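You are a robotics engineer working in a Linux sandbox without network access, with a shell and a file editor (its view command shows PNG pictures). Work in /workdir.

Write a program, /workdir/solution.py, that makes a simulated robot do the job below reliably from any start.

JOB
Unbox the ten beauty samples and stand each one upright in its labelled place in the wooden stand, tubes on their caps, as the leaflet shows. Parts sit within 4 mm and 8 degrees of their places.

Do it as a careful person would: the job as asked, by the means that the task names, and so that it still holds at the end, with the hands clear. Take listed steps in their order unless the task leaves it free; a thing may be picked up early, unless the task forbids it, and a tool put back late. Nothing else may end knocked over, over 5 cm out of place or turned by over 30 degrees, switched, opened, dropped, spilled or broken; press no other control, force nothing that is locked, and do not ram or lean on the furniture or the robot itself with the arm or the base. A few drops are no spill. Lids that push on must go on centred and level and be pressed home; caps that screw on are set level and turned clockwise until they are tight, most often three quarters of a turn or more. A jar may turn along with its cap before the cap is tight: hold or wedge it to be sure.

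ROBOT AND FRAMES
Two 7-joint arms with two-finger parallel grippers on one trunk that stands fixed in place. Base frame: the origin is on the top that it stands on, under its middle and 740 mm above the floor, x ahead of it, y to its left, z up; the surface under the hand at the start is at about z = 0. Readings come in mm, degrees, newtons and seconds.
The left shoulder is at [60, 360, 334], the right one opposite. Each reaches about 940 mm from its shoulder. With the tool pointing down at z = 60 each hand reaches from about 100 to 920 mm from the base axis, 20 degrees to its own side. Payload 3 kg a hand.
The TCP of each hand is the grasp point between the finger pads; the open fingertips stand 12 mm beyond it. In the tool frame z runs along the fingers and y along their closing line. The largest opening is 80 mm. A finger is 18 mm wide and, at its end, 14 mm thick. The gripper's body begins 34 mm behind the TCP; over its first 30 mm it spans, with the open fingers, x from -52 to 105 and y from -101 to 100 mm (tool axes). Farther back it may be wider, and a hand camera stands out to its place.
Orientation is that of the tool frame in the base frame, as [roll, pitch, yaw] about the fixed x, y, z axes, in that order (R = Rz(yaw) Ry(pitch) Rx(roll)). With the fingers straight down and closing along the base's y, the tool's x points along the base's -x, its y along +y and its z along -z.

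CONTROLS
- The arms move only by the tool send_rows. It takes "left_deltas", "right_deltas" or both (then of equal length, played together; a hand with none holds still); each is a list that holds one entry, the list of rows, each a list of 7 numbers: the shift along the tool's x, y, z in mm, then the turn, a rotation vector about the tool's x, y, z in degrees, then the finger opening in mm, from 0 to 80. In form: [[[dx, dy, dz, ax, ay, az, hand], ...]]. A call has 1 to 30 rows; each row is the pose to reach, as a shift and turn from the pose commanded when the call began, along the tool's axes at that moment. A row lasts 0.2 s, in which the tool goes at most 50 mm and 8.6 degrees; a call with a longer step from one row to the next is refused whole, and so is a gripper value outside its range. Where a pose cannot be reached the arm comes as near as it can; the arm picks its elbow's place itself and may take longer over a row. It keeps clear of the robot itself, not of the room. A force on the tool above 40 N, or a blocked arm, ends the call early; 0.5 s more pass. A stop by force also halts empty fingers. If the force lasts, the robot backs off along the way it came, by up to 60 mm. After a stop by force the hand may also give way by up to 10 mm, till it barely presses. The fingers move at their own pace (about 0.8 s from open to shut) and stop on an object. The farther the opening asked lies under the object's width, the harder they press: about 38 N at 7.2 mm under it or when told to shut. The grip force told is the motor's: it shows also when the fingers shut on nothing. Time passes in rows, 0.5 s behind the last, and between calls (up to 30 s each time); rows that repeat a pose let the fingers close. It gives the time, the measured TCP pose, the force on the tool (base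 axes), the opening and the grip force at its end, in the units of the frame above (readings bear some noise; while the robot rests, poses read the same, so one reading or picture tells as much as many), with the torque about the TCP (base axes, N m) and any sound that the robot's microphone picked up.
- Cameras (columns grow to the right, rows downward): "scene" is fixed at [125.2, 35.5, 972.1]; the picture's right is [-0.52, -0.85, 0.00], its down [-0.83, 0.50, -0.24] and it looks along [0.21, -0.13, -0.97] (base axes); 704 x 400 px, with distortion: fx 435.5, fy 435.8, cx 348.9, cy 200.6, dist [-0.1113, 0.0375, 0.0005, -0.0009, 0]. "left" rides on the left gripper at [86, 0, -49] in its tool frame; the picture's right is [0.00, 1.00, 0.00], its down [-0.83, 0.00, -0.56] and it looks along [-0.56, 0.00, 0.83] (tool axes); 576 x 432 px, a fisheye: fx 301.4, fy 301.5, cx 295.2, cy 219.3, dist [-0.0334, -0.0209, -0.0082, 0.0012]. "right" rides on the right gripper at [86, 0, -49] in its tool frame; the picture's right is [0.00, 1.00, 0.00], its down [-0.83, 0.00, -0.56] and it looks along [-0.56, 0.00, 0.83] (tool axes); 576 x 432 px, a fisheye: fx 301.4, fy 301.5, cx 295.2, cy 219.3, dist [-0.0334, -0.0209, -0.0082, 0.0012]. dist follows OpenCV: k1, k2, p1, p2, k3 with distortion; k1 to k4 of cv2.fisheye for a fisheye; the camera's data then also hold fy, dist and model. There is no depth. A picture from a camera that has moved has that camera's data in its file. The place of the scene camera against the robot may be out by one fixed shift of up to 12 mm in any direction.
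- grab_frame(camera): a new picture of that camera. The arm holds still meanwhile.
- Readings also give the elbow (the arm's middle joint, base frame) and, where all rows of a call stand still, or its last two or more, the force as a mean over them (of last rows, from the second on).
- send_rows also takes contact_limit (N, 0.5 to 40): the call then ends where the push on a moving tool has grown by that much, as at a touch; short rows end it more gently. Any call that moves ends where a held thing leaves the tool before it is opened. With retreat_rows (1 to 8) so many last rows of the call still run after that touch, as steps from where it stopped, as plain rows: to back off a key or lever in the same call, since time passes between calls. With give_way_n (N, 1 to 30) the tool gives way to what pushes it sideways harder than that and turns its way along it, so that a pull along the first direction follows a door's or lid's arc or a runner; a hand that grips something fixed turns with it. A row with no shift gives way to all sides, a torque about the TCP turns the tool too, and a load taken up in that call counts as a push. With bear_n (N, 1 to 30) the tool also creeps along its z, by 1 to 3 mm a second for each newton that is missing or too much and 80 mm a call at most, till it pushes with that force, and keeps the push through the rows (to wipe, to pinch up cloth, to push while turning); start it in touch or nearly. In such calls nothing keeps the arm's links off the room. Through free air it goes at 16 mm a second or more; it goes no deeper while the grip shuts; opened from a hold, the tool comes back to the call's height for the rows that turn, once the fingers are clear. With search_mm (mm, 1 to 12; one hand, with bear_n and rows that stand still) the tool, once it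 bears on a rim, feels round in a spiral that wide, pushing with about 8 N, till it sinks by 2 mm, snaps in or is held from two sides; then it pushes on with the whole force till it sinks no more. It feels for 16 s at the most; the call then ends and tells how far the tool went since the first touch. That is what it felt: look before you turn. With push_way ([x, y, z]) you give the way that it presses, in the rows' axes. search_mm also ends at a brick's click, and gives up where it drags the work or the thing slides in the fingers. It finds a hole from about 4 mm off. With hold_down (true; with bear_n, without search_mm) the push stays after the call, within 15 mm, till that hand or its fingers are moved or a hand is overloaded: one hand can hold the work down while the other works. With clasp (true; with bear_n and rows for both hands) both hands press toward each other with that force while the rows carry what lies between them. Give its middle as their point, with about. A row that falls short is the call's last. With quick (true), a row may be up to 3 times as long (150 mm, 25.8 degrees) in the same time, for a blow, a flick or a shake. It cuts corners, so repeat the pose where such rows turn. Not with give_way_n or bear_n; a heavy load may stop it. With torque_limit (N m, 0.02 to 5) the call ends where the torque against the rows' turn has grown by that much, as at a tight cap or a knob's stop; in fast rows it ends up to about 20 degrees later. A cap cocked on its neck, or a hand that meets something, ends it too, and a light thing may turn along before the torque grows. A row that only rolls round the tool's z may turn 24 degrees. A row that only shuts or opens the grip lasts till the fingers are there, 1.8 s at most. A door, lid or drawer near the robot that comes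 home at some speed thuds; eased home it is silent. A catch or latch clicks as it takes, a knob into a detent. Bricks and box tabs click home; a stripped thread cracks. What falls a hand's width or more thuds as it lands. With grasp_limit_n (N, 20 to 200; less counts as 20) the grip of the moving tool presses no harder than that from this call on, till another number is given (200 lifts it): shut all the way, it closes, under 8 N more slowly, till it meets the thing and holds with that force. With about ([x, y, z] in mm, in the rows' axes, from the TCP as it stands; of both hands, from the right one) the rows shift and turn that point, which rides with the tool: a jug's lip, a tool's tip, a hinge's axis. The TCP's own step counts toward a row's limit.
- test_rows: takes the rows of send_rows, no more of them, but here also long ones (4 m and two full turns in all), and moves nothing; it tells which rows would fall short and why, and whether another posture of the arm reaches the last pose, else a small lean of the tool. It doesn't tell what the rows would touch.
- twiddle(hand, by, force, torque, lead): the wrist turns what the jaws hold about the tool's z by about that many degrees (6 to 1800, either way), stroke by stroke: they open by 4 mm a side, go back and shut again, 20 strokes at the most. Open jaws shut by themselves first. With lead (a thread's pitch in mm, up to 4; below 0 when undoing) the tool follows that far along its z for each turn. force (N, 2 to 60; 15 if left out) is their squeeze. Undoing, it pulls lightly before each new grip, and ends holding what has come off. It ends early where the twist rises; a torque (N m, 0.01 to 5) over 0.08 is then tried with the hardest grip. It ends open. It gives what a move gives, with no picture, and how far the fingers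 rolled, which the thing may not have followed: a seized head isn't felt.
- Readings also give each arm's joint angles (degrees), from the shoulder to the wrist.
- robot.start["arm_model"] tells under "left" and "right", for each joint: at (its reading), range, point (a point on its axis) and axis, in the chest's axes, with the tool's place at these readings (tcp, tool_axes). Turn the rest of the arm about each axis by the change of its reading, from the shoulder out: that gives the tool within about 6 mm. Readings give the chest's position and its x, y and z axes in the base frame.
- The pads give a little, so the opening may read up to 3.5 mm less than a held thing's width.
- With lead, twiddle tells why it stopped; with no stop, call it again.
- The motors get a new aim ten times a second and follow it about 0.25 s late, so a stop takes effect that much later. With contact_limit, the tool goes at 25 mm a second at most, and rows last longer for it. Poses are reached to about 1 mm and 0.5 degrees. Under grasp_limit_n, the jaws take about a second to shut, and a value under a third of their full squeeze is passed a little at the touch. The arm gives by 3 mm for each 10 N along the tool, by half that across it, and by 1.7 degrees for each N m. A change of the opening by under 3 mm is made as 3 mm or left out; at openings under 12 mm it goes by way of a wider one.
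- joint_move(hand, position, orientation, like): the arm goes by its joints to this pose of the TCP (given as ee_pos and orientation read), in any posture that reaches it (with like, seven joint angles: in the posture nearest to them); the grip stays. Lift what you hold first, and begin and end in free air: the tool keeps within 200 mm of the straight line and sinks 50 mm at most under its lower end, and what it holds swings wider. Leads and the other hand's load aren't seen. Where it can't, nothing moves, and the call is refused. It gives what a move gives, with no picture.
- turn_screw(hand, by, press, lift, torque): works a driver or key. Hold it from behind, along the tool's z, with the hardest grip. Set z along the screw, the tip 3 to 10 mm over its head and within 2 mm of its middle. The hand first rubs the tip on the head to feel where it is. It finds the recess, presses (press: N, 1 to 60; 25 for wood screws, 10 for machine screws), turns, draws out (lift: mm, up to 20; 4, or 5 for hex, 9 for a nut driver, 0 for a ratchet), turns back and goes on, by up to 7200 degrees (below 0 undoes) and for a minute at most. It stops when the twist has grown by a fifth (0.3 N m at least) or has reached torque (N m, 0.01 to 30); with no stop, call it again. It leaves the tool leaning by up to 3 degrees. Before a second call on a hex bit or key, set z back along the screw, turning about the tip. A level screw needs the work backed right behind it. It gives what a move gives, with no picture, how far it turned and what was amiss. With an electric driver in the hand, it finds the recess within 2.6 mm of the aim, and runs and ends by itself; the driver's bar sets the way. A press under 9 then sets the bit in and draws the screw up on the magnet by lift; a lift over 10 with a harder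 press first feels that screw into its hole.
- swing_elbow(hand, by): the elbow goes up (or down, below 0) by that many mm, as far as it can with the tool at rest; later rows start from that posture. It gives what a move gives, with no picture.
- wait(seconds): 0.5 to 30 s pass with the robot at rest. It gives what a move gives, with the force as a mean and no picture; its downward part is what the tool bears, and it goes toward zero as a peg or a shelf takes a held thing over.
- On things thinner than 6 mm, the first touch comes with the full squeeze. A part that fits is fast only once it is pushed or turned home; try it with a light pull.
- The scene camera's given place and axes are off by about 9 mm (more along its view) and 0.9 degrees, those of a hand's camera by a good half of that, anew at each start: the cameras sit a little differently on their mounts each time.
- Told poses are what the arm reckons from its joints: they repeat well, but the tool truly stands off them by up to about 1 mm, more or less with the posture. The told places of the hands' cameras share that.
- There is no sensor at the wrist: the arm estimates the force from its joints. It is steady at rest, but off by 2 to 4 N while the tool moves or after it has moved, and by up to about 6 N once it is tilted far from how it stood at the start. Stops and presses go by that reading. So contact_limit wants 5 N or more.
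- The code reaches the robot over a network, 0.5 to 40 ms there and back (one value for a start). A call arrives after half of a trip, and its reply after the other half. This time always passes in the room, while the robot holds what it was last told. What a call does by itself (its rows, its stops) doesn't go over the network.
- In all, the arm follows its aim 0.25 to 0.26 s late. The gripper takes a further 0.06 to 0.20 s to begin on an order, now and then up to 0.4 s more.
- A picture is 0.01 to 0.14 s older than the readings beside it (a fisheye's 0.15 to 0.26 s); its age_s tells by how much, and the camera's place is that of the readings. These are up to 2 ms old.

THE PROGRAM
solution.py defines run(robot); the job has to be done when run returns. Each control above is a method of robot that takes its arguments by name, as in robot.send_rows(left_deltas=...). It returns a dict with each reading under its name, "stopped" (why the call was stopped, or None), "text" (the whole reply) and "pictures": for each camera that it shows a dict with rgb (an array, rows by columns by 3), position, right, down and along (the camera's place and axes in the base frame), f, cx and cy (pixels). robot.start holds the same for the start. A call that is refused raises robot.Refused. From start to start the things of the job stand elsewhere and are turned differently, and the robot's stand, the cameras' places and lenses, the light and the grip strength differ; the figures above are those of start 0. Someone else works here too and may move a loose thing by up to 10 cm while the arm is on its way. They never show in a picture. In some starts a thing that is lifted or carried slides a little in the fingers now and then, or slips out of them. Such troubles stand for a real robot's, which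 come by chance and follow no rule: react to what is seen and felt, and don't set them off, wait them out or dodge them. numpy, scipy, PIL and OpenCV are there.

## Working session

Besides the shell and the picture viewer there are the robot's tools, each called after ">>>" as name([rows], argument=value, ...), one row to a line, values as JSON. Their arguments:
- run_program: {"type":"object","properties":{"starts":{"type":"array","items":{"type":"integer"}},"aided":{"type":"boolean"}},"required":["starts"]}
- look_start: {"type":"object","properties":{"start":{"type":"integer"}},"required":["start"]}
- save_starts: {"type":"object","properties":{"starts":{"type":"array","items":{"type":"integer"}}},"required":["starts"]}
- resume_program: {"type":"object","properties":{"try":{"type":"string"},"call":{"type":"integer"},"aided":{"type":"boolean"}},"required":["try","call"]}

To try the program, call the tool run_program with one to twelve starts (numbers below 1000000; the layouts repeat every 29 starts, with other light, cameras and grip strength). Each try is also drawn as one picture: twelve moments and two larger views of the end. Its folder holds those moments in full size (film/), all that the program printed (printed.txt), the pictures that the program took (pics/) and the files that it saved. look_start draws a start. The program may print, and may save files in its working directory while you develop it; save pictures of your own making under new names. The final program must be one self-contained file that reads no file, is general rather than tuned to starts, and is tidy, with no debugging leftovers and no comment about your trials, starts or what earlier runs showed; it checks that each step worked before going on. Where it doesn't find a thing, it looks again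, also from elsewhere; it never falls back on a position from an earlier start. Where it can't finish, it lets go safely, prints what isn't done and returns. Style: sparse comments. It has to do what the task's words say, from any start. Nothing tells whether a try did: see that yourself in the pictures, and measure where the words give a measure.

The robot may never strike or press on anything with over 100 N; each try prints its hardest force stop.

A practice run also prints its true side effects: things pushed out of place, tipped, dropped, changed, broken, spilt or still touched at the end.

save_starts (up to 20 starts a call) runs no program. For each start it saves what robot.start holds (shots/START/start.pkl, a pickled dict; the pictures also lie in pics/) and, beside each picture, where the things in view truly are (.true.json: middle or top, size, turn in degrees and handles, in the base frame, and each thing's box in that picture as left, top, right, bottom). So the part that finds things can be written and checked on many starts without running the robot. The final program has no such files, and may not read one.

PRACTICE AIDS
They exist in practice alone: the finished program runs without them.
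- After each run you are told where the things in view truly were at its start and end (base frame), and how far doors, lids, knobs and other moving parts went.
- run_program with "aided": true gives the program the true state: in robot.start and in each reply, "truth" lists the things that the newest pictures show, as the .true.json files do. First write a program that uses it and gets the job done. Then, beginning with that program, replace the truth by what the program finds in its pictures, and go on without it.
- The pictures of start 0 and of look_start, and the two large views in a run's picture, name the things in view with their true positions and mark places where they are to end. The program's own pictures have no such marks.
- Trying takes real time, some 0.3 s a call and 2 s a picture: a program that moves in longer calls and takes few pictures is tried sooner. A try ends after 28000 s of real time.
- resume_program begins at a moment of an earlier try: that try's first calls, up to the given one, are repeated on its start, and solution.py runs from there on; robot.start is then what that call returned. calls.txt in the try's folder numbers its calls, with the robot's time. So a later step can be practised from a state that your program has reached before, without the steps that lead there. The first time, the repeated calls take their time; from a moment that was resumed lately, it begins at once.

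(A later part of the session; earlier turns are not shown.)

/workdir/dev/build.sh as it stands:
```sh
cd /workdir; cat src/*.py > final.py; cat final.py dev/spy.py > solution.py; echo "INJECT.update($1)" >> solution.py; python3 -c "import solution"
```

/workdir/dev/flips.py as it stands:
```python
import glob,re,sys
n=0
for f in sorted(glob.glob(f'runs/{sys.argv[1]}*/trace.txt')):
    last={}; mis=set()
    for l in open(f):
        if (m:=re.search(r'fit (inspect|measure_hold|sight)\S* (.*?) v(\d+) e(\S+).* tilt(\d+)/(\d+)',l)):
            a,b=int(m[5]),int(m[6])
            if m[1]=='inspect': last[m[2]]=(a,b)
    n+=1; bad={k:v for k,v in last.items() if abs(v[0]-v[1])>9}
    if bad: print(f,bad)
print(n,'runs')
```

>>> run_program(starts=[351,352,353,354,355,356,357,358,359,360], aided=true)

```text
start 351: the program ran to its end; ended at 633 s after 388 calls; force stops 0; side effects: none; picture: runs/047_start351/film.png
truly, at the start (base frame, mm): large taming cream sachet middle [446.0, 160.0, 54.0], turned -90.0 degrees; small taming cream sachet middle [446.0, -20.0, 44.0], turned -90.0 degrees; dry shampoo can middle [444.0, 67.0, 57.0], turned -90.0 degrees; mint mask tube middle [295.0, 165.0, 33.0], turned -90.0 degrees; mini hand cream tube middle [294.0, -13.0, 32.0], turned -90.0 degrees; square polish bottle middle [384.0, -25.0, 38.0], turned -90.0 degrees; scent vial middle [386.0, 175.0, 36.0], turned -90.0 degrees; square lipstick middle [384.0, 40.0, 39.0], turned -90.0 degrees; lip balm pot middle [384.0, 110.0, 23.0], turned -90.0 degrees; serum carton middle [293.0, 75.0, 34.0], turned -90.0 degrees; sample stand leaflet middle [600.0, -97.0, 133.0], turned -90.0 degrees; open july box middle [356.0, 75.0, 17.0], turned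 -90.0 degrees; sample stand middle [356.0, -270.0, 23.0], turned -90.0 degrees
truly, at the end (base frame, mm): large taming cream sachet middle [400.0, -171.0, 76.0], turned -90.0 degrees; small taming cream sachet middle [401.0, -259.0, 66.0], turned -90.0 degrees; dry shampoo can middle [402.0, -327.0, 79.0], turned -92.0 degrees; mint mask tube middle [402.0, -388.0, 74.0], turned -91.0 degrees; mini hand cream tube middle [325.0, -147.0, 51.0], turned -90.0 degrees; square polish bottle middle [326.0, -199.0, 42.0], turned -90.0 degrees; scent vial middle [325.0, -246.0, 40.0], turned -88.0 degrees; square lipstick middle [325.0, -288.0, 43.0], turned -90.0 degrees; lip balm pot middle [326.0, -338.0, 27.0], turned -92.0 degrees; serum carton middle [326.0, -392.0, 46.0], turned -90.0 degrees
[388] All ten samples stand in their places.
[388] real 685 cpu 128 pics 85 t 632.7 refused 0 MB 334

start 352: the program ran to its end; ended at 599 s after 378 calls; force stops 0; side effects: none; picture: runs/047_start352/film.png
truly, at the start (base frame, mm): large taming cream sachet middle [446.0, 260.0, 54.0], turned -90.0 degrees; small taming cream sachet middle [446.0, 80.0, 44.0], turned -90.0 degrees; dry shampoo can middle [444.0, 167.0, 57.0], turned -90.0 degrees; mint mask tube middle [295.0, 265.0, 33.0], turned -90.0 degrees; mini hand cream tube middle [294.0, 87.0, 32.0], turned -90.0 degrees; square polish bottle middle [384.0, 75.0, 38.0], turned -90.0 degrees; scent vial middle [386.0, 275.0, 36.0], turned -90.0 degrees; square lipstick middle [384.0, 140.0, 39.0], turned -90.0 degrees; lip balm pot middle [384.0, 210.0, 23.0], turned -90.0 degrees; serum carton middle [293.0, 175.0, 34.0], turned -90.0 degrees; sample stand leaflet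 middle [607.0, -18.0, 133.0], turned -93.0 degrees; open july box middle [356.0, 175.0, 17.0], turned -90.0 degrees; sample stand middle [356.0, -170.0, 23.0], turned -90.0 degrees
truly, at the end (base frame, mm): large taming cream sachet middle [400.0, -71.0, 76.0], turned -90.0 degrees; small taming cream sachet middle [400.0, -158.0, 66.0], turned -90.0 degrees; dry shampoo can middle [402.0, -228.0, 79.0], turned -92.0 degrees; mint mask tube middle [402.0, -288.0, 74.0], turned -90.0 degrees; mini hand cream tube middle [325.0, -47.0, 51.0], turned -90.0 degrees; square polish bottle middle [326.0, -99.0, 42.0], turned -91.0 degrees; scent vial middle [326.0, -146.0, 40.0], turned -89.0 degrees; square lipstick middle [326.0, -188.0, 43.0], turned -90.0 degrees; lip balm pot middle [327.0, -237.0, 27.0], turned -91.0 degrees; serum carton middle [326.0, -292.0, 46.0], turned -90.0 degrees
[378] All ten samples stand in their places.
[378] real 698 cpu 129 pics 84 t 599.5 refused 0 MB 331

start 353: the program ran to its end; ended at 639 s after 386 calls; force stops 0; side effects: none; picture: runs/047_start353/film.png
truly, at the start (base frame, mm): large taming cream sachet middle [396.0, 210.0, 54.0], turned -90.0 degrees; small taming cream sachet middle [396.0, 30.0, 44.0], turned -90.0 degrees; dry shampoo can middle [394.0, 117.0, 57.0], turned -90.0 degrees; mint mask tube middle [245.0, 215.0, 33.0], turned -90.0 degrees; mini hand cream tube middle [244.0, 37.0, 32.0], turned -90.0 degrees; square polish bottle middle [334.0, 25.0, 38.0], turned -90.0 degrees; scent vial middle [336.0, 225.0, 36.0], turned -90.0 degrees; square lipstick middle [279.0, -40.0, 35.0], turned 73.0 degrees; lip balm pot middle [334.0, 160.0, 23.0], turned -90.0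 degrees; serum carton middle [243.0, 125.0, 34.0], turned -90.0 degrees; sample stand leaflet middle [562.0, -83.0, 133.0], turned -92.0 degrees; sample stand middle [306.0, -220.0, 23.0], turned -90.0 degrees; open july box middle [306.0, 125.0, 17.0], turned -90.0 degrees
truly, at the end (base frame, mm): large taming cream sachet middle [350.0, -122.0, 76.0], turned -90.0 degrees; small taming cream sachet middle [351.0, -208.0, 66.0], turned -90.0 degrees; dry shampoo can middle [353.0, -278.0, 79.0], turned -93.0 degrees; mint mask tube middle [352.0, -338.0, 74.0], turned -90.0 degrees; mini hand cream tube middle [275.0, -97.0, 51.0], turned -89.0 degrees; square polish bottle middle [275.0, -149.0, 42.0], turned -90.0 degrees; scent vial middle [276.0, -196.0, 40.0], turned -91.0 degrees; square lipstick middle [276.0, -238.0, 43.0], turned 91.0 degrees; lip balm pot middle [277.0, -287.0, 27.0], turned -92.0 degrees; serum carton middle [276.0, -342.0, 46.0], turned -90.0 degrees
[386] All ten samples stand in their places.
[386] real 730 cpu 144 pics 86 t 638.9 refused 0 MB 334

start 354: the program ran to its end; ended at 593 s after 371 calls; force stops 0; side effects: none; picture: runs/047_start354/film.png
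truly, at the start (base frame, mm): large taming cream sachet middle [396.0, 210.0, 54.0], turned -90.0 degrees; small taming cream sachet middle [396.0, 30.0, 44.0], turned -90.0 degrees; dry shampoo can middle [394.0, 117.0, 57.0], turned -90.0 degrees; mint mask tube middle [245.0, 215.0, 33.0], turned -90.0 degrees; mini hand cream tube middle [244.0, 37.0, 32.0], turned -90.0 degrees; square polish bottle middle [334.0, 25.0, 38.0], turned -90.0 degrees; scent vial middle [336.0, 225.0, 36.0], turned -90.0 degrees; square lipstick middle [334.0, 90.0, 39.0], turned -90.0 degrees; lip balm pot middle [334.0, 160.0, 23.0], turned -90.0 degrees; serum carton middle [243.0, 125.0, 34.0], turned -90.0 degrees; sample stand leaflet middle [568.0, -55.0, 133.0], turned -91.0 degrees; sample stand middle [306.0, -220.0, 23.0], turned -90.0 degrees; open july box middle [306.0, 125.0, 17.0], turned -90.0 degrees
truly, at the end (base frame, mm): large taming cream sachet middle [351.0, -121.0, 76.0], turned -90.0 degrees; small taming cream sachet middle [351.0, -208.0, 66.0], turned -90.0 degrees; dry shampoo can middle [352.0, -279.0, 79.0], turned -89.0 degrees; mint mask tube middle [352.0, -338.0, 74.0], turned -89.0 degrees; mini hand cream tube middle [275.0, -97.0, 51.0], turned -89.0 degrees; square polish bottle middle [276.0, -149.0, 42.0], turned -91.0 degrees; scent vial middle [276.0, -196.0, 40.0], turned -92.0 degrees; square lipstick middle [277.0, -238.0, 43.0], turned -89.0 degrees; lip balm pot middle [276.0, -288.0, 27.0], turned -94.0 degrees; serum carton middle [276.0, -342.0, 46.0], turned -90.0 degrees
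[371] All ten samples stand in their places.
[371] real 692 cpu 126 pics 84 t 592.5 refused 0 MB 328

start 355: the program ran to its end; ended at 612 s after 380 calls; force stops 0; side effects: none; picture: runs/047_start355/film.png
truly, at the start (base frame, mm): large taming cream sachet middle [446.0, 210.0, 54.0], turned -90.0 degrees; small taming cream sachet middle [446.0, 30.0, 44.0], turned -90.0 degrees; dry shampoo can middle [444.0, 117.0, 57.0], turned -90.0 degrees; mint mask tube middle [295.0, 215.0, 33.0], turned -90.0 degrees; mini hand cream tube middle [294.0, 37.0, 32.0], turned -90.0 degrees; square polish bottle middle [384.0, 25.0, 38.0], turned -90.0 degrees; scent vial middle [386.0, 225.0, 36.0], turned -90.0 degrees; square lipstick middle [384.0, 90.0, 39.0], turned -90.0 degrees; lip balm pot middle [384.0, 160.0, 23.0], turned -90.0 degrees; serum carton middle [293.0, 125.0, 34.0], turned -90.0 degrees; sample stand leaflet middle [612.0, -29.0, 133.0], turned -91.0 degrees; sample stand middle [356.0, -220.0, 23.0], turned -90.0 degrees; open july box middle [356.0, 125.0, 17.0], turned -90.0 degrees
truly, at the end (base frame, mm): large taming cream sachet middle [400.0, -121.0, 76.0], turned -90.0 degrees; small taming cream sachet middle [400.0, -208.0, 66.0], turned -90.0 degrees; dry shampoo can middle [401.0, -278.0, 79.0], turned -88.0 degrees; mint mask tube middle [402.0, -338.0, 74.0], turned -90.0 degrees; mini hand cream tube middle [326.0, -98.0, 51.0], turned -90.0 degrees; square polish bottle middle [326.0, -149.0, 42.0], turned -89.0 degrees; scent vial middle [326.0, -196.0, 40.0], turned -89.0 degrees; square lipstick middle [326.0, -237.0, 43.0], turned -90.0 degrees; lip balm pot middle [326.0, -287.0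, 27.0], turned -89.0 degrees; serum carton middle [325.0, -342.0, 46.0], turned -90.0 degrees
[380] All ten samples stand in their places.
[380] real 713 cpu 128 pics 85 t 611.9 refused 0 MB 339

start 356: the program ran to its end; ended at 599 s after 376 calls; force stops 0; side effects: none; picture: runs/047_start356/film.png
truly, at the start (base frame, mm): large taming cream sachet middle [446.0, 210.0, 54.0], turned -90.0 degrees; small taming cream sachet middle [446.0, 30.0, 44.0], turned -90.0 degrees; dry shampoo can middle [444.0, 117.0, 57.0], turned -90.0 degrees; mint mask tube middle [295.0, 215.0, 33.0], turned -90.0 degrees; mini hand cream tube middle [294.0, 37.0, 32.0], turned -90.0 degrees; square polish bottle middle [384.0, 25.0, 38.0], turned -90.0 degrees; scent vial middle [386.0, 225.0, 36.0], turned -90.0 degrees; square lipstick middle [384.0, 90.0, 39.0], turned -90.0 degrees; lip balm pot middle [384.0, 160.0, 23.0], turned -90.0 degrees; serum carton middle [293.0, 125.0, 34.0], turned -90.0 degrees; sample stand leaflet middle [609.0, -84.0, 133.0], turned -89.0 degrees; sample stand middle [356.0, -220.0, 23.0], turned -90.0 degrees; open july box middle [356.0, 125.0, 17.0], turned -90.0 degrees
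truly, at the end (base frame, mm): large taming cream sachet middle [401.0, -121.0, 76.0], turned -90.0 degrees; small taming cream sachet middle [401.0, -207.0, 66.0], turned -90.0 degrees; dry shampoo can middle [402.0, -277.0, 79.0], turned -93.0 degrees; mint mask tube middle [402.0, -338.0, 74.0], turned -91.0 degrees; mini hand cream tube middle [326.0, -97.0, 51.0], turned -90.0 degrees; square polish bottle middle [326.0, -149.0, 42.0], turned -91.0 degrees; scent vial middle [325.0, -196.0, 40.0], turned -92.0 degrees; square lipstick middle [326.0, -238.0, 43.0], turned -91.0 degrees; lip balm pot middle [326.0, -288.0, 27.0], turned -94.0 degrees; serum carton middle [327.0, -342.0, 46.0], turned -90.0 degrees
[376] All ten samples stand in their places.
[376] real 680 cpu 124 pics 84 t 598.9 refused 0 MB 335

start 357: the program ran to its end; ended at 605 s after 373 calls; force stops 0; side effects: none; picture: runs/047_start357/film.png
truly, at the start (base frame, mm): large taming cream sachet middle [446.0, 210.0, 54.0], turned -90.0 degrees; small taming cream sachet middle [446.0, 30.0, 44.0], turned -90.0 degrees; dry shampoo can middle [444.0, 117.0, 57.0], turned -90.0 degrees; mint mask tube middle [295.0, 215.0, 33.0], turned -90.0 degrees; mini hand cream tube middle [294.0, 37.0, 32.0], turned -90.0 degrees; square polish bottle middle [384.0, 25.0, 38.0], turned -90.0 degrees; scent vial middle [386.0, 225.0, 36.0], turned -90.0 degrees; square lipstick middle [384.0, 90.0, 39.0], turned -90.0 degrees; lip balm pot middle [384.0, 160.0, 23.0], turned -90.0 degrees; serum carton middle [293.0, 125.0, 34.0], turned -90.0 degrees; sample stand leaflet middle [619.0, -29.0, 133.0], turned -87.0 degrees; sample stand middle [356.0, -220.0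, 23.0], turned -90.0 degrees; open july box middle [356.0, 125.0, 17.0], turned -90.0 degrees
truly, at the end (base frame, mm): large taming cream sachet middle [400.0, -121.0, 76.0], turned -90.0 degrees; small taming cream sachet middle [401.0, -207.0, 66.0], turned -90.0 degrees; dry shampoo can middle [403.0, -278.0, 79.0], turned -90.0 degrees; mint mask tube middle [402.0, -338.0, 74.0], turned -89.0 degrees; mini hand cream tube middle [326.0, -97.0, 51.0], turned -89.0 degrees; square polish bottle middle [326.0, -149.0, 42.0], turned -90.0 degrees; scent vial middle [326.0, -196.0, 40.0], turned -88.0 degrees; square lipstick middle [326.0, -238.0, 43.0], turned -90.0 degrees; lip balm pot middle [326.0, -288.0, 27.0], turned -92.0 degrees; serum carton middle [325.0, -342.0, 46.0], turned -90.0 degrees
[373] All ten samples stand in their places.
[373] real 686 cpu 122 pics 84 t 605.1 refused 0 MB 328

start 358: the program ran to its end; ended at 625 s after 381 calls; force stops 0; side effects: none; picture: runs/047_start358/film.png
truly, at the start (base frame, mm): large taming cream sachet middle [446.0, 210.0, 54.0], turned -90.0 degrees; small taming cream sachet middle [446.0, 30.0, 44.0], turned -90.0 degrees; dry shampoo can middle [444.0, 117.0, 57.0], turned -90.0 degrees; mint mask tube middle [295.0, 215.0, 33.0], turned -90.0 degrees; mini hand cream tube middle [294.0, 37.0, 32.0], turned -90.0 degrees; square polish bottle middle [384.0, 25.0, 38.0], turned -90.0 degrees; scent vial middle [386.0, 225.0, 36.0], turned -90.0 degrees; square lipstick middle [384.0, 90.0, 39.0], turned -90.0 degrees; lip balm pot middle [384.0, 160.0, 23.0], turned -90.0 degrees; serum carton middle [293.0, 125.0, 34.0], turned -90.0 degrees; sample stand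 leaflet middle [621.0, -72.0, 133.0], turned -90.0 degrees; sample stand middle [356.0, -220.0, 23.0], turned -90.0 degrees; open july box middle [356.0, 125.0, 17.0], turned -90.0 degrees
truly, at the end (base frame, mm): large taming cream sachet middle [400.0, -122.0, 76.0], turned -90.0 degrees; small taming cream sachet middle [400.0, -207.0, 66.0], turned -91.0 degrees; dry shampoo can middle [402.0, -279.0, 79.0], turned -92.0 degrees; mint mask tube middle [402.0, -338.0, 74.0], turned -91.0 degrees; mini hand cream tube middle [326.0, -98.0, 51.0], turned -90.0 degrees; square polish bottle middle [326.0, -149.0, 42.0], turned -90.0 degrees; scent vial middle [326.0, -196.0, 40.0], turned -90.0 degrees; square lipstick middle [326.0, -239.0, 43.0], turned -90.0 degrees; lip balm pot middle [326.0, -288.0, 27.0], turned -89.0 degrees; serum carton middle [325.0, -342.0, 46.0], turned -90.0 degrees
[380] All ten samples stand in their places.
[380] real 698 cpu 126 pics 85 t 624.9 refused 1 MB 334

start 359: the program ran to its end; ended at 637 s after 390 calls; force stops 0; side effects: none; picture: runs/047_start359/film.png
truly, at the start (base frame, mm): large taming cream sachet middle [446.0, 210.0, 54.0], turned -90.0 degrees; small taming cream sachet middle [446.0, 30.0, 44.0], turned -90.0 degrees; dry shampoo can middle [444.0, 117.0, 57.0], turned -90.0 degrees; mint mask tube middle [295.0, 215.0, 33.0], turned -90.0 degrees; mini hand cream tube middle [294.0, 37.0, 32.0], turned -90.0 degrees; square polish bottle middle [378.0, -38.0, 34.0], turned -112.0 degrees; scent vial middle [386.0, 225.0, 36.0], turned -90.0 degrees; square lipstick middle [384.0, 90.0, 39.0], turned -90.0 degrees; lip balm pot middle [384.0, 160.0, 23.0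], turned -90.0 degrees; serum carton middle [293.0, 125.0, 34.0], turned -90.0 degrees; sample stand leaflet middle [627.0, -14.0, 133.0], turned -88.0 degrees; sample stand middle [356.0, -220.0, 23.0], turned -90.0 degrees; open july box middle [356.0, 125.0, 17.0], turned -90.0 degrees
truly, at the end (base frame, mm): large taming cream sachet middle [400.0, -122.0, 76.0], turned -90.0 degrees; small taming cream sachet middle [400.0, -208.0, 66.0], turned -90.0 degrees; dry shampoo can middle [402.0, -277.0, 79.0], turned -87.0 degrees; mint mask tube middle [402.0, -338.0, 74.0], turned -91.0 degrees; mini hand cream tube middle [325.0, -97.0, 51.0], turned -89.0 degrees; square polish bottle middle [326.0, -149.0, 42.0], turned -89.0 degrees; scent vial middle [326.0, -196.0, 40.0], turned -92.0 degrees; square lipstick middle [326.0, -238.0, 43.0], turned -90.0 degrees; lip balm pot middle [326.0, -287.0, 27.0], turned -91.0 degrees; serum carton middle [326.0, -342.0, 46.0], turned -90.0 degrees
[389] All ten samples stand in their places.
[389] real 725 cpu 139 pics 86 t 636.6 refused 1 MB 333

start 360: the program ran to its end; ended at 580 s after 371 calls; force stops 0; side effects: none; picture: runs/047_start360/film.png
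truly, at the start (base frame, mm): large taming cream sachet middle [446.0, 210.0, 54.0], turned -90.0 degrees; small taming cream sachet middle [446.0, 30.0, 44.0], turned -90.0 degrees; dry shampoo can middle [444.0, 117.0, 57.0], turned -90.0 degrees; mint mask tube middle [295.0, 215.0, 33.0], turned -90.0 degrees; mini hand cream tube middle [294.0, 37.0, 32.0], turned -90.0 degrees; square polish bottle middle [384.0, 25.0, 38.0], turned -90.0 degrees; scent vial middle [386.0, 225.0, 36.0], turned -90.0 degrees; square lipstick middle [384.0, 90.0, 39.0], turned -90.0 degrees; lip balm pot middle [384.0, 160.0, 23.0], turned -90.0 degrees; serum carton middle [293.0, 125.0, 34.0], turned -90.0 degrees; sample stand leaflet middle [619.0, -36.0, 133.0], turned -93.0 degrees; sample stand middle [356.0, -220.0, 23.0], turned -90.0 degrees; open july box middle [356.0, 125.0, 17.0], turned -90.0 degrees
truly, at the end (base frame, mm): large taming cream sachet middle [400.0, -122.0, 76.0], turned -90.0 degrees; small taming cream sachet middle [401.0, -208.0, 66.0], turned -90.0 degrees; dry shampoo can middle [402.0, -278.0, 79.0], turned -93.0 degrees; mint mask tube middle [402.0, -338.0, 74.0], turned -89.0 degrees; mini hand cream tube middle [327.0, -97.0, 51.0], turned -88.0 degrees; square polish bottle middle [326.0, -149.0, 42.0], turned -90.0 degrees; scent vial middle [325.0, -196.0, 40.0], turned -88.0 degrees; square lipstick middle [326.0, -238.0, 43.0], turned -89.0 degrees; lip balm pot middle [327.0, -287.0, 27.0], turned -90.0 degrees; serum carton middle [326.0, -342.0, 46.0], turned -90.0 degrees
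[367] All ten samples stand in their places.
[367] real 665 cpu 123 pics 85 t 579.6 refused 4 MB 331
```

```bash
cd /workdir; dev/py dev/flips.py 047 | tail -3; sh dev/build.sh "pick=3,lift=0.25,kick=8,h=(80,150),**{'from':list(range(0,10))}"
```

```text
10 runs
```

>>> run_program(starts=[361,362,363,364,365,366,367,368], aided=true)

```text
start 361: the program ran to its end; ended at 793 s after 462 calls; force stops 0; side effects: none; picture: runs/048_start361/film.png
truly, at the start (base frame, mm): large taming cream sachet middle [396.0, 210.0, 54.0], turned -90.0 degrees; small taming cream sachet middle [396.0, 30.0, 44.0], turned -90.0 degrees; dry shampoo can middle [394.0, 117.0, 57.0], turned -90.0 degrees; mint mask tube middle [245.0, 215.0, 33.0], turned -90.0 degrees; mini hand cream tube middle [244.0, 37.0, 32.0], turned -90.0 degrees; square polish bottle middle [334.0, 25.0, 38.0], turned -90.0 degrees; scent vial middle [336.0, 225.0, 36.0], turned -90.0 degrees; square lipstick middle [259.0, -34.0, 35.0], turned -154.0 degrees; lip balm pot middle [334.0, 160.0, 23.0], turned -90.0 degrees; serum carton middle [243.0, 125.0, 34.0], turned -90.0 degrees; sample stand leaflet middle [564.0, -77.0, 133.0], turned -88.0 degrees; sample stand middle [306.0, -220.0, 23.0], turned -90.0 degrees; open july box middle [306.0, 125.0, 17.0], turned -90.0 degrees
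truly, at the end (base frame, mm): large taming cream sachet middle [350.0, -122.0, 76.0], turned 90.0 degrees; small taming cream sachet middle [351.0, -208.0, 66.0], turned -90.0 degrees; dry shampoo can middle [353.0, -278.0, 79.0], turned -93.0 degrees; mint mask tube middle [352.0, -338.0, 74.0], turned -90.0 degrees; mini hand cream tube middle [275.0, -97.0, 51.0], turned -90.0 degrees; square polish bottle middle [276.0, -149.0, 42.0], turned -90.0 degrees; scent vial middle [276.0, -196.0, 40.0], turned -89.0 degrees; square lipstick middle [276.0, -238.0, 43.0], turned -180.0 degrees; lip balm pot middle [276.0, -287.0, 27.0], turned 67.0 degrees; serum carton middle [276.0, -343.0, 46.0], turned -90.0 degrees
[66] INJ drop at lift large sachet 89
[69] the large sachet left the fingers
[145] INJ drop at lift small sachet 105
[148] the small sachet left the fingers
[377] INJ drop lip balm [ 312.  -218.9  225.6]
[378] 378 set_fingers<_travel<arrange<trying<put<_bring2  {'heard': 'thud'}
[379] the lip balm left the fingers
[462] All ten samples stand in their places.
[462] real 866 cpu 191 pics 102 t 793.1 refused 0 MB 491

start 362: the program ran to its end; ended at 1082 s after 602 calls; force stops 3, the hardest at 40 N; side effects: none; picture: runs/048_start362/film.png
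truly, at the start (base frame, mm): large taming cream sachet middle [396.0, 260.0, 54.0], turned -90.0 degrees; small taming cream sachet middle [396.0, 80.0, 44.0], turned -90.0 degrees; dry shampoo can middle [394.0, 167.0, 57.0], turned -90.0 degrees; mint mask tube middle [245.0, 265.0, 33.0], turned -90.0 degrees; mini hand cream tube middle [244.0, 87.0, 32.0], turned -90.0 degrees; square polish bottle middle [283.0, 8.0, 34.0], turned 122.0 degrees; scent vial middle [336.0, 275.0, 36.0], turned -90.0 degrees; square lipstick middle [334.0, 140.0, 39.0], turned -90.0 degrees; lip balm pot middle [334.0, 210.0, 23.0], turned -90.0 degrees; serum carton middle [243.0, 175.0, 34.0], turned -90.0 degrees; sample stand leaflet middle [568.0, -67.0, 133.0], turned -91.0 degrees; sample stand middle [306.0, -170.0, 23.0], turned -90.0 degrees; open july box middle [306.0, 175.0, 17.0], turned -90.0 degrees
truly, at the end (base frame, mm): large taming cream sachet middle [350.0, -71.0, 76.0], turned -90.0 degrees; small taming cream sachet middle [350.0, -157.0, 66.0], turned -90.0 degrees; dry shampoo can middle [353.0, -228.0, 79.0], turned -66.0 degrees; mint mask tube middle [352.0, -288.0, 74.0], turned -90.0 degrees; mini hand cream tube middle [275.0, -47.0, 51.0], turned -89.0 degrees; square polish bottle middle [276.0, -99.0, 42.0], turned 89.0 degrees; scent vial middle [277.0, -146.0, 40.0], turned -91.0 degrees; square lipstick middle [276.0, -188.0, 43.0], turned -89.0 degrees; lip balm pot middle [276.0, -237.0, 27.0], turned -90.0 degrees; serum carton middle [276.0, -292.0, 46.0], turned -90.0 degrees
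[106] INJ drop at lift small sachet 142
[107] 107 _rise2<take<_bring2  {'heard': 'thud'}
[109] the small sachet left the fingers
[133] 133 shove<_bring2 row 10 (right hand): CONTACT; the commanded pose now lies o 
[134] 134 shove<_bring2 row 4 (right hand): the force on the tool passed its limit  
[153] 153 shove<_bring2 row 10 (right hand): CONTACT; the commanded pose now lies o 
[154] 154 shove<_bring2 row 4 (right hand): the force on the tool passed its limit  
[174] 174 shove<_bring2 row 10 (right hand): CONTACT; the commanded pose now lies o 
[175] 175 shove<_bring2 row 6 (right hand): CONTACT; the commanded pose now lies on 
[196] 196 shove<_bring2 row 10 (right hand): CONTACT; the commanded pose now lies o 
[197] 197 shove<_bring2 row 8 (right hand): the force on the tool passed its limit  
[217] INJ drop at lift shampoo can 130
[218] 218 _rise2<take<_bring2  {'heard': 'thud'}
[220] the shampoo can left the fingers
[476] INJ drop serum carton [292.5 140.5 221.5]
[477] 477 set_fingers<_travel<arrange<hand_over<_bring2  {'heard': 'thud'}
[478] the serum carton left the fingers
[598] All ten samples stand in their places.
[598] real 1062 cpu 246 pics 121 t 1082.2 refused 4 MB 507

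start 363: the program ran to its end; ended at 1051 s after 561 calls; force stops 1, the hardest at 40 N; side effects: none; picture: runs/048_start363/film.png
truly, at the start (base frame, mm): large taming cream sachet middle [396.0, 110.0, 54.0], turned -90.0 degrees; small taming cream sachet middle [396.0, -70.0, 44.0], turned -90.0 degrees; dry shampoo can middle [394.0, 17.0, 57.0], turned -90.0 degrees; mint mask tube middle [245.0, 115.0, 33.0], turned -90.0 degrees; mini hand cream tube middle [244.0, -63.0, 32.0], turned -90.0 degrees; square polish bottle middle [334.0, -75.0, 38.0], turned -90.0 degrees; scent vial middle [336.0, 125.0, 36.0], turned -90.0 degrees; square lipstick middle [302.0, -137.0, 35.0], turned 75.0 degrees; lip balm pot middle [334.0, 60.0, 23.0], turned -90.0 degrees; serum carton middle [243.0, 25.0, 34.0], turned -90.0 degrees; sample stand leaflet middle [570.0, -261.0, 133.0], turned -87.0 degrees; sample stand middle [306.0, -320.0, 23.0], turned -90.0 degrees; open july box middle [306.0, 25.0, 17.0], turned -90.0 degrees
truly, at the end (base frame, mm): large taming cream sachet middle [350.0, -222.0, 76.0], turned -90.0 degrees; small taming cream sachet middle [350.0, -309.0, 66.0], turned -90.0 degrees; dry shampoo can middle [352.0, -377.0, 79.0], turned -87.0 degrees; mint mask tube middle [352.0, -438.0, 74.0], turned -90.0 degrees; mini hand cream tube middle [276.0, -198.0, 51.0], turned -89.0 degrees; square polish bottle middle [276.0, -249.0, 42.0], turned -91.0 degrees; scent vial middle [275.0, -296.0, 40.0], turned -89.0 degrees; square lipstick middle [276.0, -338.0, 43.0], turned 90.0 degrees; lip balm pot middle [276.0, -387.0, 27.0], turned -94.0 degrees; serum carton middle [277.0, -443.0, 46.0], turned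 -90.0 degrees
[67] INJ drop large sachet [404.7  24.4 267.8]
[69] the large sachet left the fingers
[107] 107 shove<_bring2 row 9 (left hand): CONTACT; the commanded pose now lies on  
[108] 108 shove<_bring2 row 14 (left hand): the force on the tool passed its limit  
[222] INJ drop shampoo can [ 364.1 -354.   260.7]
[223] 223 set_fingers<_travel<arrange<trying<put<_bring2  {'heard': 'thud'}
[224] the shampoo can left the fingers
[448] INJ drop at lift lip balm 112
[449] 449 _rise2<take<_bring2  {'heard': 'thud'}
[451] the lip balm left the fingers
[560] All ten samples stand in their places.
[560] real 1090 cpu 281 pics 115 t 1050.9 refused 1 MB 507

start 364: the program ran to its end; ended at 948 s after 540 calls; force stops 0; side effects: none; picture: runs/048_start364/film.png
truly, at the start (base frame, mm): large taming cream sachet middle [446.0, 210.0, 54.0], turned -90.0 degrees; small taming cream sachet middle [446.0, 30.0, 44.0], turned -90.0 degrees; dry shampoo can middle [444.0, 117.0, 57.0], turned -90.0 degrees; mint mask tube middle [295.0, 215.0, 33.0], turned -90.0 degrees; mini hand cream tube middle [294.0, 37.0, 32.0], turned -90.0 degrees; square polish bottle middle [308.0, -40.0, 34.0], turned -40.0 degrees; scent vial middle [386.0, 225.0, 36.0], turned -90.0 degrees; square lipstick middle [384.0, 90.0, 39.0], turned -90.0 degrees; lip balm pot middle [384.0, 160.0, 23.0], turned -90.0 degrees; serum carton middle [293.0, 125.0, 34.0], turned -90.0 degrees; sample stand leaflet middle [608.0, -2.0, 133.0], turned -88.0 degrees; sample stand middle [356.0, -220.0, 23.0], turned -90.0 degrees; open july box middle [356.0, 125.0, 17.0], turned -90.0 degrees
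truly, at the end (base frame, mm): large taming cream sachet middle [400.0, -121.0, 76.0], turned -90.0 degrees; small taming cream sachet middle [401.0, -208.0, 66.0], turned -90.0 degrees; dry shampoo can middle [403.0, -278.0, 79.0], turned -89.0 degrees; mint mask tube middle [402.0, -338.0, 74.0], turned -89.0 degrees; mini hand cream tube middle [325.0, -97.0, 51.0], turned -91.0 degrees; square polish bottle middle [326.0, -149.0, 42.0], turned 1.0 degrees; scent vial middle [326.0, -196.0, 40.0], turned -88.0 degrees; square lipstick middle [326.0, -238.0, 43.0], turned -89.0 degrees; lip balm pot middle [326.0, -287.0, 27.0], turned -111.0 degrees; serum carton middle [326.0, -342.0, 46.0], turned -90.0 degrees
[64] INJ drop large sachet [455.1  49.6 270.3]
[65] 65 set_fingers<_travel<arrange<trying<put<_bring2  {'heard': 'thud'}
[66] the large sachet left the fingers
[312] INJ drop lipstick [ 331.3 -229.5  237.4]
[313] 313 set_fingers<_travel<arrange<trying<put<_bring2  {'heard': 'thud'}
[314] the lipstick left the fingers
[366] INJ drop lip balm [ 340.6 -268.3  211.2]
[367] 367 set_fingers<_travel<arrange<trying<put<_bring2  {'heard': 'thud'}
[368] the lip balm left the fingers
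[539] All ten samples stand in their places.
[539] real 1059 cpu 270 pics 122 t 948.4 refused 1 MB 486

start 365: the program ran to its end; ended at 976 s after 534 calls; force stops 0; side effects: none; picture: runs/048_start365/film.png
truly, at the start (base frame, mm): large taming cream sachet middle [396.0, 210.0, 54.0], turned -90.0 degrees; small taming cream sachet middle [396.0, 30.0, 44.0], turned -90.0 degrees; dry shampoo can middle [394.0, 117.0, 57.0], turned -90.0 degrees; mint mask tube middle [245.0, 215.0, 33.0], turned -90.0 degrees; mini hand cream tube middle [244.0, 37.0, 32.0], turned -90.0 degrees; square polish bottle middle [334.0, 25.0, 38.0], turned -90.0 degrees; scent vial middle [336.0, 225.0, 36.0], turned -90.0 degrees; square lipstick middle [334.0, 90.0, 39.0], turned -90.0 degrees; lip balm pot middle [334.0, 160.0, 23.0], turned -90.0 degrees; serum carton middle [243.0, 125.0, 34.0], turned -90.0 degrees; sample stand leaflet middle [565.0, -111.0, 133.0], turned -85.0 degrees; sample stand middle [306.0, -220.0, 23.0], turned -90.0 degrees; open july box middle [306.0, 125.0, 17.0], turned -90.0 degrees
truly, at the end (base frame, mm): large taming cream sachet middle [350.0, -121.0, 76.0], turned -90.0 degrees; small taming cream sachet middle [351.0, -208.0, 66.0], turned -90.0 degrees; dry shampoo can middle [353.0, -279.0, 79.0], turned -146.0 degrees; mint mask tube middle [352.0, -338.0, 74.0], turned -90.0 degrees; mini hand cream tube middle [276.0, -98.0, 51.0], turned -90.0 degrees; square polish bottle middle [276.0, -149.0, 42.0], turned -90.0 degrees; scent vial middle [276.0, -196.0, 40.0], turned -106.0 degrees; square lipstick middle [276.0, -238.0, 43.0], turned -90.0 degrees; lip balm pot middle [276.0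, -287.0, 27.0], turned 127.0 degrees; serum carton middle [276.0, -342.0, 46.0], turned -90.0 degrees
[131] INJ drop shampoo can [ 389.3 -200.9  268.4]
[132] 132 set_fingers<_travel<arrange<trying<put<_bring2  {'heard': 'thud, thud'}
[133] the shampoo can left the fingers
[164] 164 shove<_bring2 row 8 (right hand): CONTACT; the commanded pose now lies on 
[354] INJ drop at lift scent vial 129
[355] 355 _rise2<take<_bring2  {'heard': 'thud'}
[357] the scent vial left the fingers
[429] INJ drop at lift lip balm 120
[430] 430 _rise2<take<_bring2  {'heard': 'thud'}
[432] the lip balm left the fingers
[532] All ten samples stand in their places.
[532] real 1068 cpu 276 pics 115 t 976.1 refused 2 MB 499

start 366: the program ran to its end; ended at 1468 s after 762 calls; force stops 0; side effects: none; picture: runs/048_start366/film.png
truly, at the start (base frame, mm): large taming cream sachet middle [446.0, 310.0, 54.0], turned -90.0 degrees; small taming cream sachet middle [446.0, 130.0, 44.0], turned -90.0 degrees; dry shampoo can middle [444.0, 217.0, 57.0], turned -90.0 degrees; mint mask tube middle [295.0, 315.0, 33.0], turned -90.0 degrees; mini hand cream tube middle [294.0, 137.0, 32.0], turned -90.0 degrees; square polish bottle middle [384.0, 125.0, 38.0], turned -90.0 degrees; scent vial middle [386.0, 325.0, 36.0], turned -90.0 degrees; square lipstick middle [384.0, 190.0, 39.0], turned -90.0 degrees; lip balm pot middle [384.0, 260.0, 23.0], turned -90.0 degrees; serum carton middle [293.0, 225.0, 34.0], turned -90.0 degrees; sample stand leaflet middle [619.0, 42.0, 133.0], turned -92.0 degrees; sample stand middle [356.0, -120.0, 23.0], turned -90.0 degrees; open july box middle [356.0, 225.0, 17.0], turned -90.0 degrees
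truly, at the end (base frame, mm): large taming cream sachet middle [400.0, -21.0, 76.0], turned -90.0 degrees; small taming cream sachet middle [400.0, -108.0, 66.0], turned -90.0 degrees; dry shampoo can middle [402.0, -178.0, 79.0], turned -84.0 degrees; mint mask tube middle [402.0, -238.0, 74.0], turned -90.0 degrees; mini hand cream tube middle [326.0, 3.0, 51.0], turned -90.0 degrees; square polish bottle middle [326.0, -49.0, 42.0], turned -90.0 degrees; scent vial middle [325.0, -96.0, 40.0], turned -63.0 degrees; square lipstick middle [326.0, -138.0, 43.0], turned -90.0 degrees; lip balm pot middle [326.0, -187.0, 27.0], turned -90.0 degrees; serum carton middle [326.0, -242.0, 46.0], turned -90.0 degrees
[138] INJ drop shampoo can [464.4 163.2 265.6]
[139] 139 set_fingers<_travel<arrange<trying<put<_bring2  {'heard': 'thud'}
[140] the shampoo can left the fingers
[312] INJ drop scent vial [392.4 139.  265.8]
[313] 313 set_fingers<_travel<arrange<trying<put<_bring2  {'heard': 'thud'}
[314] the scent vial left the fingers
[434] INJ drop serum carton [403.7  55.7 303.9]
[435] 435 set_fingers<_travel<arrange<hand_over<_bring2  {'heard': 'thud'}
[436] the serum carton left the fingers
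[460] the serum carton has been moved
[578] the serum carton has been moved
[610] the serum carton has been moved
[627] the serum carton has been moved
[667] 667 go<put<_bring2  {'left hand out of reach, approached as far as the arm can': 'row 1 (r
[667] the left hand stopped short
[677] 677 go<put<_bring2  {'left hand out of reach, approached as far as the arm can': 'row 1 (r
[677] the left hand stopped short
[685] 685 go<put<_bring2  {'left hand out of reach, approached as far as the arm can': 'row 1 (r
[685] the left hand stopped short
[752] All ten samples stand in their places.
[752] real 1324 cpu 391 pics 159 t 1467.5 refused 10 MB 629

start 367: the program ran to its end; ended at 832 s after 482 calls; force stops 0; side effects: none; picture: runs/048_start367/film.png
truly, at the start (base frame, mm): large taming cream sachet middle [396.0, 160.0, 54.0], turned -90.0 degrees; small taming cream sachet middle [396.0, -20.0, 44.0], turned -90.0 degrees; dry shampoo can middle [394.0, 67.0, 57.0], turned -90.0 degrees; mint mask tube middle [245.0, 165.0, 33.0], turned -90.0 degrees; mini hand cream tube middle [244.0, -13.0, 32.0], turned -90.0 degrees; square polish bottle middle [334.0, -25.0, 38.0], turned -90.0 degrees; scent vial middle [336.0, 175.0, 36.0], turned -90.0 degrees; square lipstick middle [334.0, 40.0, 39.0], turned -90.0 degrees; lip balm pot middle [334.0, 110.0, 23.0], turned -90.0 degrees; serum carton middle [243.0, 75.0, 34.0], turned -90.0 degrees; sample stand leaflet middle [567.0, -74.0, 133.0], turned -95.0 degrees; open july box middle [306.0, 75.0, 17.0], turned -90.0 degrees
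truly, at the end (base frame, mm): large taming cream sachet middle [350.0, -173.0, 76.0], turned -90.0 degrees; small taming cream sachet middle [351.0, -258.0, 66.0], turned -90.0 degrees; dry shampoo can middle [351.0, -328.0, 79.0], turned -90.0 degrees; mint mask tube middle [352.0, -388.0, 74.0], turned 91.0 degrees; mini hand cream tube middle [275.0, -147.0, 51.0], turned -90.0 degrees; square polish bottle middle [276.0, -199.0, 42.0], turned 180.0 degrees; scent vial middle [276.0, -246.0, 40.0], turned -91.0 degrees; square lipstick middle [276.0, -288.0, 43.0], turned -89.0 degrees; lip balm pot middle [276.0, -337.0, 27.0], turned -89.0 degrees; serum carton middle [276.0, -392.0, 46.0], turned -90.0 degrees
[57] INJ drop at lift large sachet 90
[60] the large sachet left the fingers
[182] INJ drop mask tube [304.2 114.8 237.7]
[183] 183 set_fingers<_travel<arrange<hand_over<_bring2  {'heard': 'thud'}
[184] the mask tube left the fingers
[303] INJ drop at lift nail polish 91
[306] the nail polish left the fingers
[482] All ten samples stand in their places.
[482] real 860 cpu 177 pics 101 t 832.0 refused 0 MB 366

start 368: the program ran to its end; ended at 941 s after 525 calls; force stops 0; side effects: none; picture: runs/048_start368/film.png
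truly, at the start (base frame, mm): large taming cream sachet middle [461.0, 239.0, 54.0], turned -102.0 degrees; small taming cream sachet middle [424.0, 63.0, 44.0], turned -102.0 degrees; dry shampoo can middle [440.0, 148.0, 57.0], turned -102.0 degrees; mint mask tube middle [315.0, 275.0, 33.0], turned -102.0 degrees; mini hand cream tube middle [277.0, 101.0, 32.0], turned -102.0 degrees; square polish bottle middle [326.0, 13.0, 34.0], turned -113.0 degrees; scent vial middle [390.0, 326.0, 32.0], turned -142.0 degrees; square lipstick middle [376.0, 134.0, 39.0], turned -102.0 degrees; lip balm pot middle [390.0, 203.0, 23.0], turned -102.0 degrees; serum carton middle [295.0, 187.0, 34.0], turned -102.0 degrees; sample stand leaflet middle [630.0, 26.0, 133.0], turned -90.0 degrees; open july box middle [356.0, 174.0, 17.0], turned -102.0 degrees; sample stand middle [356.0, -170.0, 23.0], turned -90.0 degrees
truly, at the end (base frame, mm): large taming cream sachet middle [400.0, -71.0, 76.0], turned -90.0 degrees; small taming cream sachet middle [400.0, -157.0, 66.0], turned -91.0 degrees; dry shampoo can middle [401.0, -228.0, 79.0], turned -88.0 degrees; mint mask tube middle [402.0, -288.0, 74.0], turned 90.0 degrees; mini hand cream tube middle [325.0, -47.0, 51.0], turned -90.0 degrees; square polish bottle middle [326.0, -99.0, 42.0], turned -91.0 degrees; scent vial middle [326.0, -146.0, 40.0], turned -139.0 degrees; square lipstick middle [326.0, -188.0, 43.0], turned -90.0 degrees; lip balm pot middle [326.0, -238.0, 27.0], turned 141.0 degrees; serum carton middle [326.0, -292.0, 46.0], turned -90.0 degrees
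[75] INJ drop large sachet [452.9  64.7 272. ]
[76] 76 set_fingers<_travel<arrange<trying<put<_bring2  {'heard': 'thud'}
[77] the large sachet left the fingers
[206] INJ drop mask tube [419.6  12.6 307.7]
[207] 207 set_fingers<_travel<arrange<hand_over<_bring2  {'heard': 'thud'}
[208] the mask tube left the fingers
[387] INJ drop lip balm [451.7 138.1 248.5]
[388] 388 set_fingers<_travel<arrange<trying<put<_bring2  {'heard': 'thud'}
[389] the lip balm left the fingers
[415] the lip balm is held the other way round
[420] 420 set_down<_bring2 row 15 (right hand): the held thing left the tool; the comm 
[525] All ten samples stand in their places.
[525] real 1029 cpu 248 pics 116 t 941.3 refused 0 MB 491
```

```bash
cd /workdir && md5sum keep/good2.py final.py solution.py && cp keep/good2.py solution.py && md5sum solution.py && wc -l solution.py && dev/py dev/flips.py 048 2>&1 | tail -30
```

```text
be62f4fcbc903c70a3de1ca801b69ea0  keep/good2.py
be62f4fcbc903c70a3de1ca801b69ea0  final.py
46342737bfa212abc057d385b6195bad  solution.py
be62f4fcbc903c70a3de1ca801b69ea0  solution.py
2146 solution.py
8 runs
```

```bash
cd /workdir && grep -nE "open\(|np\.load|imread|imwrite|pickle|truth|start [0-9]|TODO|debug" solution.py | head; echo ---; grep -c "#" solution.py; grep -n "#" solution.py | head -80; echo; grep -n "print(" solution.py
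```

```text
---
14
28:# ---------------------------------------------------------------- geometry
215:# ---------------------------------------------------------------- the things
216:# A thing's frame is at the middle of its foot, with z up and its label facing -x.
361:# ---------------------------------------------------------------- the arms
570:# ---------------------------------------------------------------- fitting shapes to pictures
578:# A tint is (log red/green, log blue/green); light is the log of the brightness against the table's.
661:        # Brightness and two colour differences, weighted so that shadows count for less than colours.
803:        # Print makes thin lines; a true edge parts two areas, with the thing's colour on the inner side.
854:# ---------------------------------------------------------------- planning
856:# way: the turn of the hand about the sample's axis; pitch: its lean about the fingers' closing line.
1388:# ---------------------------------------------------------------- getting about
1454:# ---------------------------------------------------------------- finding and following the things
1456:# How far a pose may be off: along x, y, z in mm, and round them in degrees.
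1920:# ---------------------------------------------------------------- the job

1523:def footprint(corners):
1585:    def read_print(self, sample, views):
1640:                score = cv2.filter2D(shown, -1, footprint(carry(turned, corners)))
1833:                    self.read_print(sample, views)
1874:        if self.read_print(sample, [view]):
1899:            if self.read_print(sample, [view] + more):
1915:        sample.done = shown and self.seated(sample, match.pose) and not self.read_print(sample, views)
2107:            print(trouble)
2142:        print(f'Not in their places: {left_over}.' if left_over else 'All ten samples stand in their places.')
```

```bash
cd /workdir && cat dev/flips.py; cat dev/ends.py; ls; ls runs 2>/dev/null | tail -30
```

```text
import glob,re,sys
n=0
for f in sorted(glob.glob(f'runs/{sys.argv[1]}*/trace.txt')):
    last={}; mis=set()
    for l in open(f):
        if (m:=re.search(r'fit (inspect|measure_hold|sight)\S* (.*?) v(\d+) e(\S+).* tilt(\d+)/(\d+)',l)):
            a,b=int(m[5]),int(m[6])
            if m[1]=='inspect': last[m[2]]=(a,b)
    n+=1; bad={k:v for k,v in last.items() if abs(v[0]-v[1])>9}
    if bad: print(f,bad)
print(n,'runs')
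import sys,glob,cv2,numpy as np
ims=[]
for d in sorted(glob.glob(f'runs/{sys.argv[1]}_start*')):
    fs=sorted(f for f in glob.glob(d+'/pics/*.png') if 'scene' not in f)
    im=cv2.imread(fs[-2])[::-1,::-1][80:300,110:450]
    im=cv2.resize(im,None,fx=1.35,fy=1.35,interpolation=cv2.INTER_CUBIC); im=cv2.convertScaleAbs(im,alpha=200/np.percentile(im,92))
    cv2.putText(im,d.split('start')[1],(3,18),0,.6,(0,0,255),2); ims.append(im)
while len(ims)%3: ims.append(ims[0]*0)
cv2.imwrite('v/a.png',np.vstack([np.hstack(ims[i:i+3]) for i in range(0,len(ims),3)]))
dev
final.py
keep
pics
runs
shots
solution.py
src
src_015
src_ctx10
src_ctx11
src_ctx12
src_ctx3
src_ctx4
src_ctx5
src_ctx6
src_ctx7
src_ctx8
src_ctx9
start0
truth.txt
v
045_start341
045_start342
045_start343
045_start344
045_start345
045_start346
045_start347
045_start348
045_start349
045_start350
046_start344
046_start345
047_start351
047_start352
047_start353
047_start354
047_start355
047_start356
047_start357
047_start358
047_start359
047_start360
048_start361
048_start362
048_start363
048_start364
048_start365
048_start366
048_start367
048_start368
```

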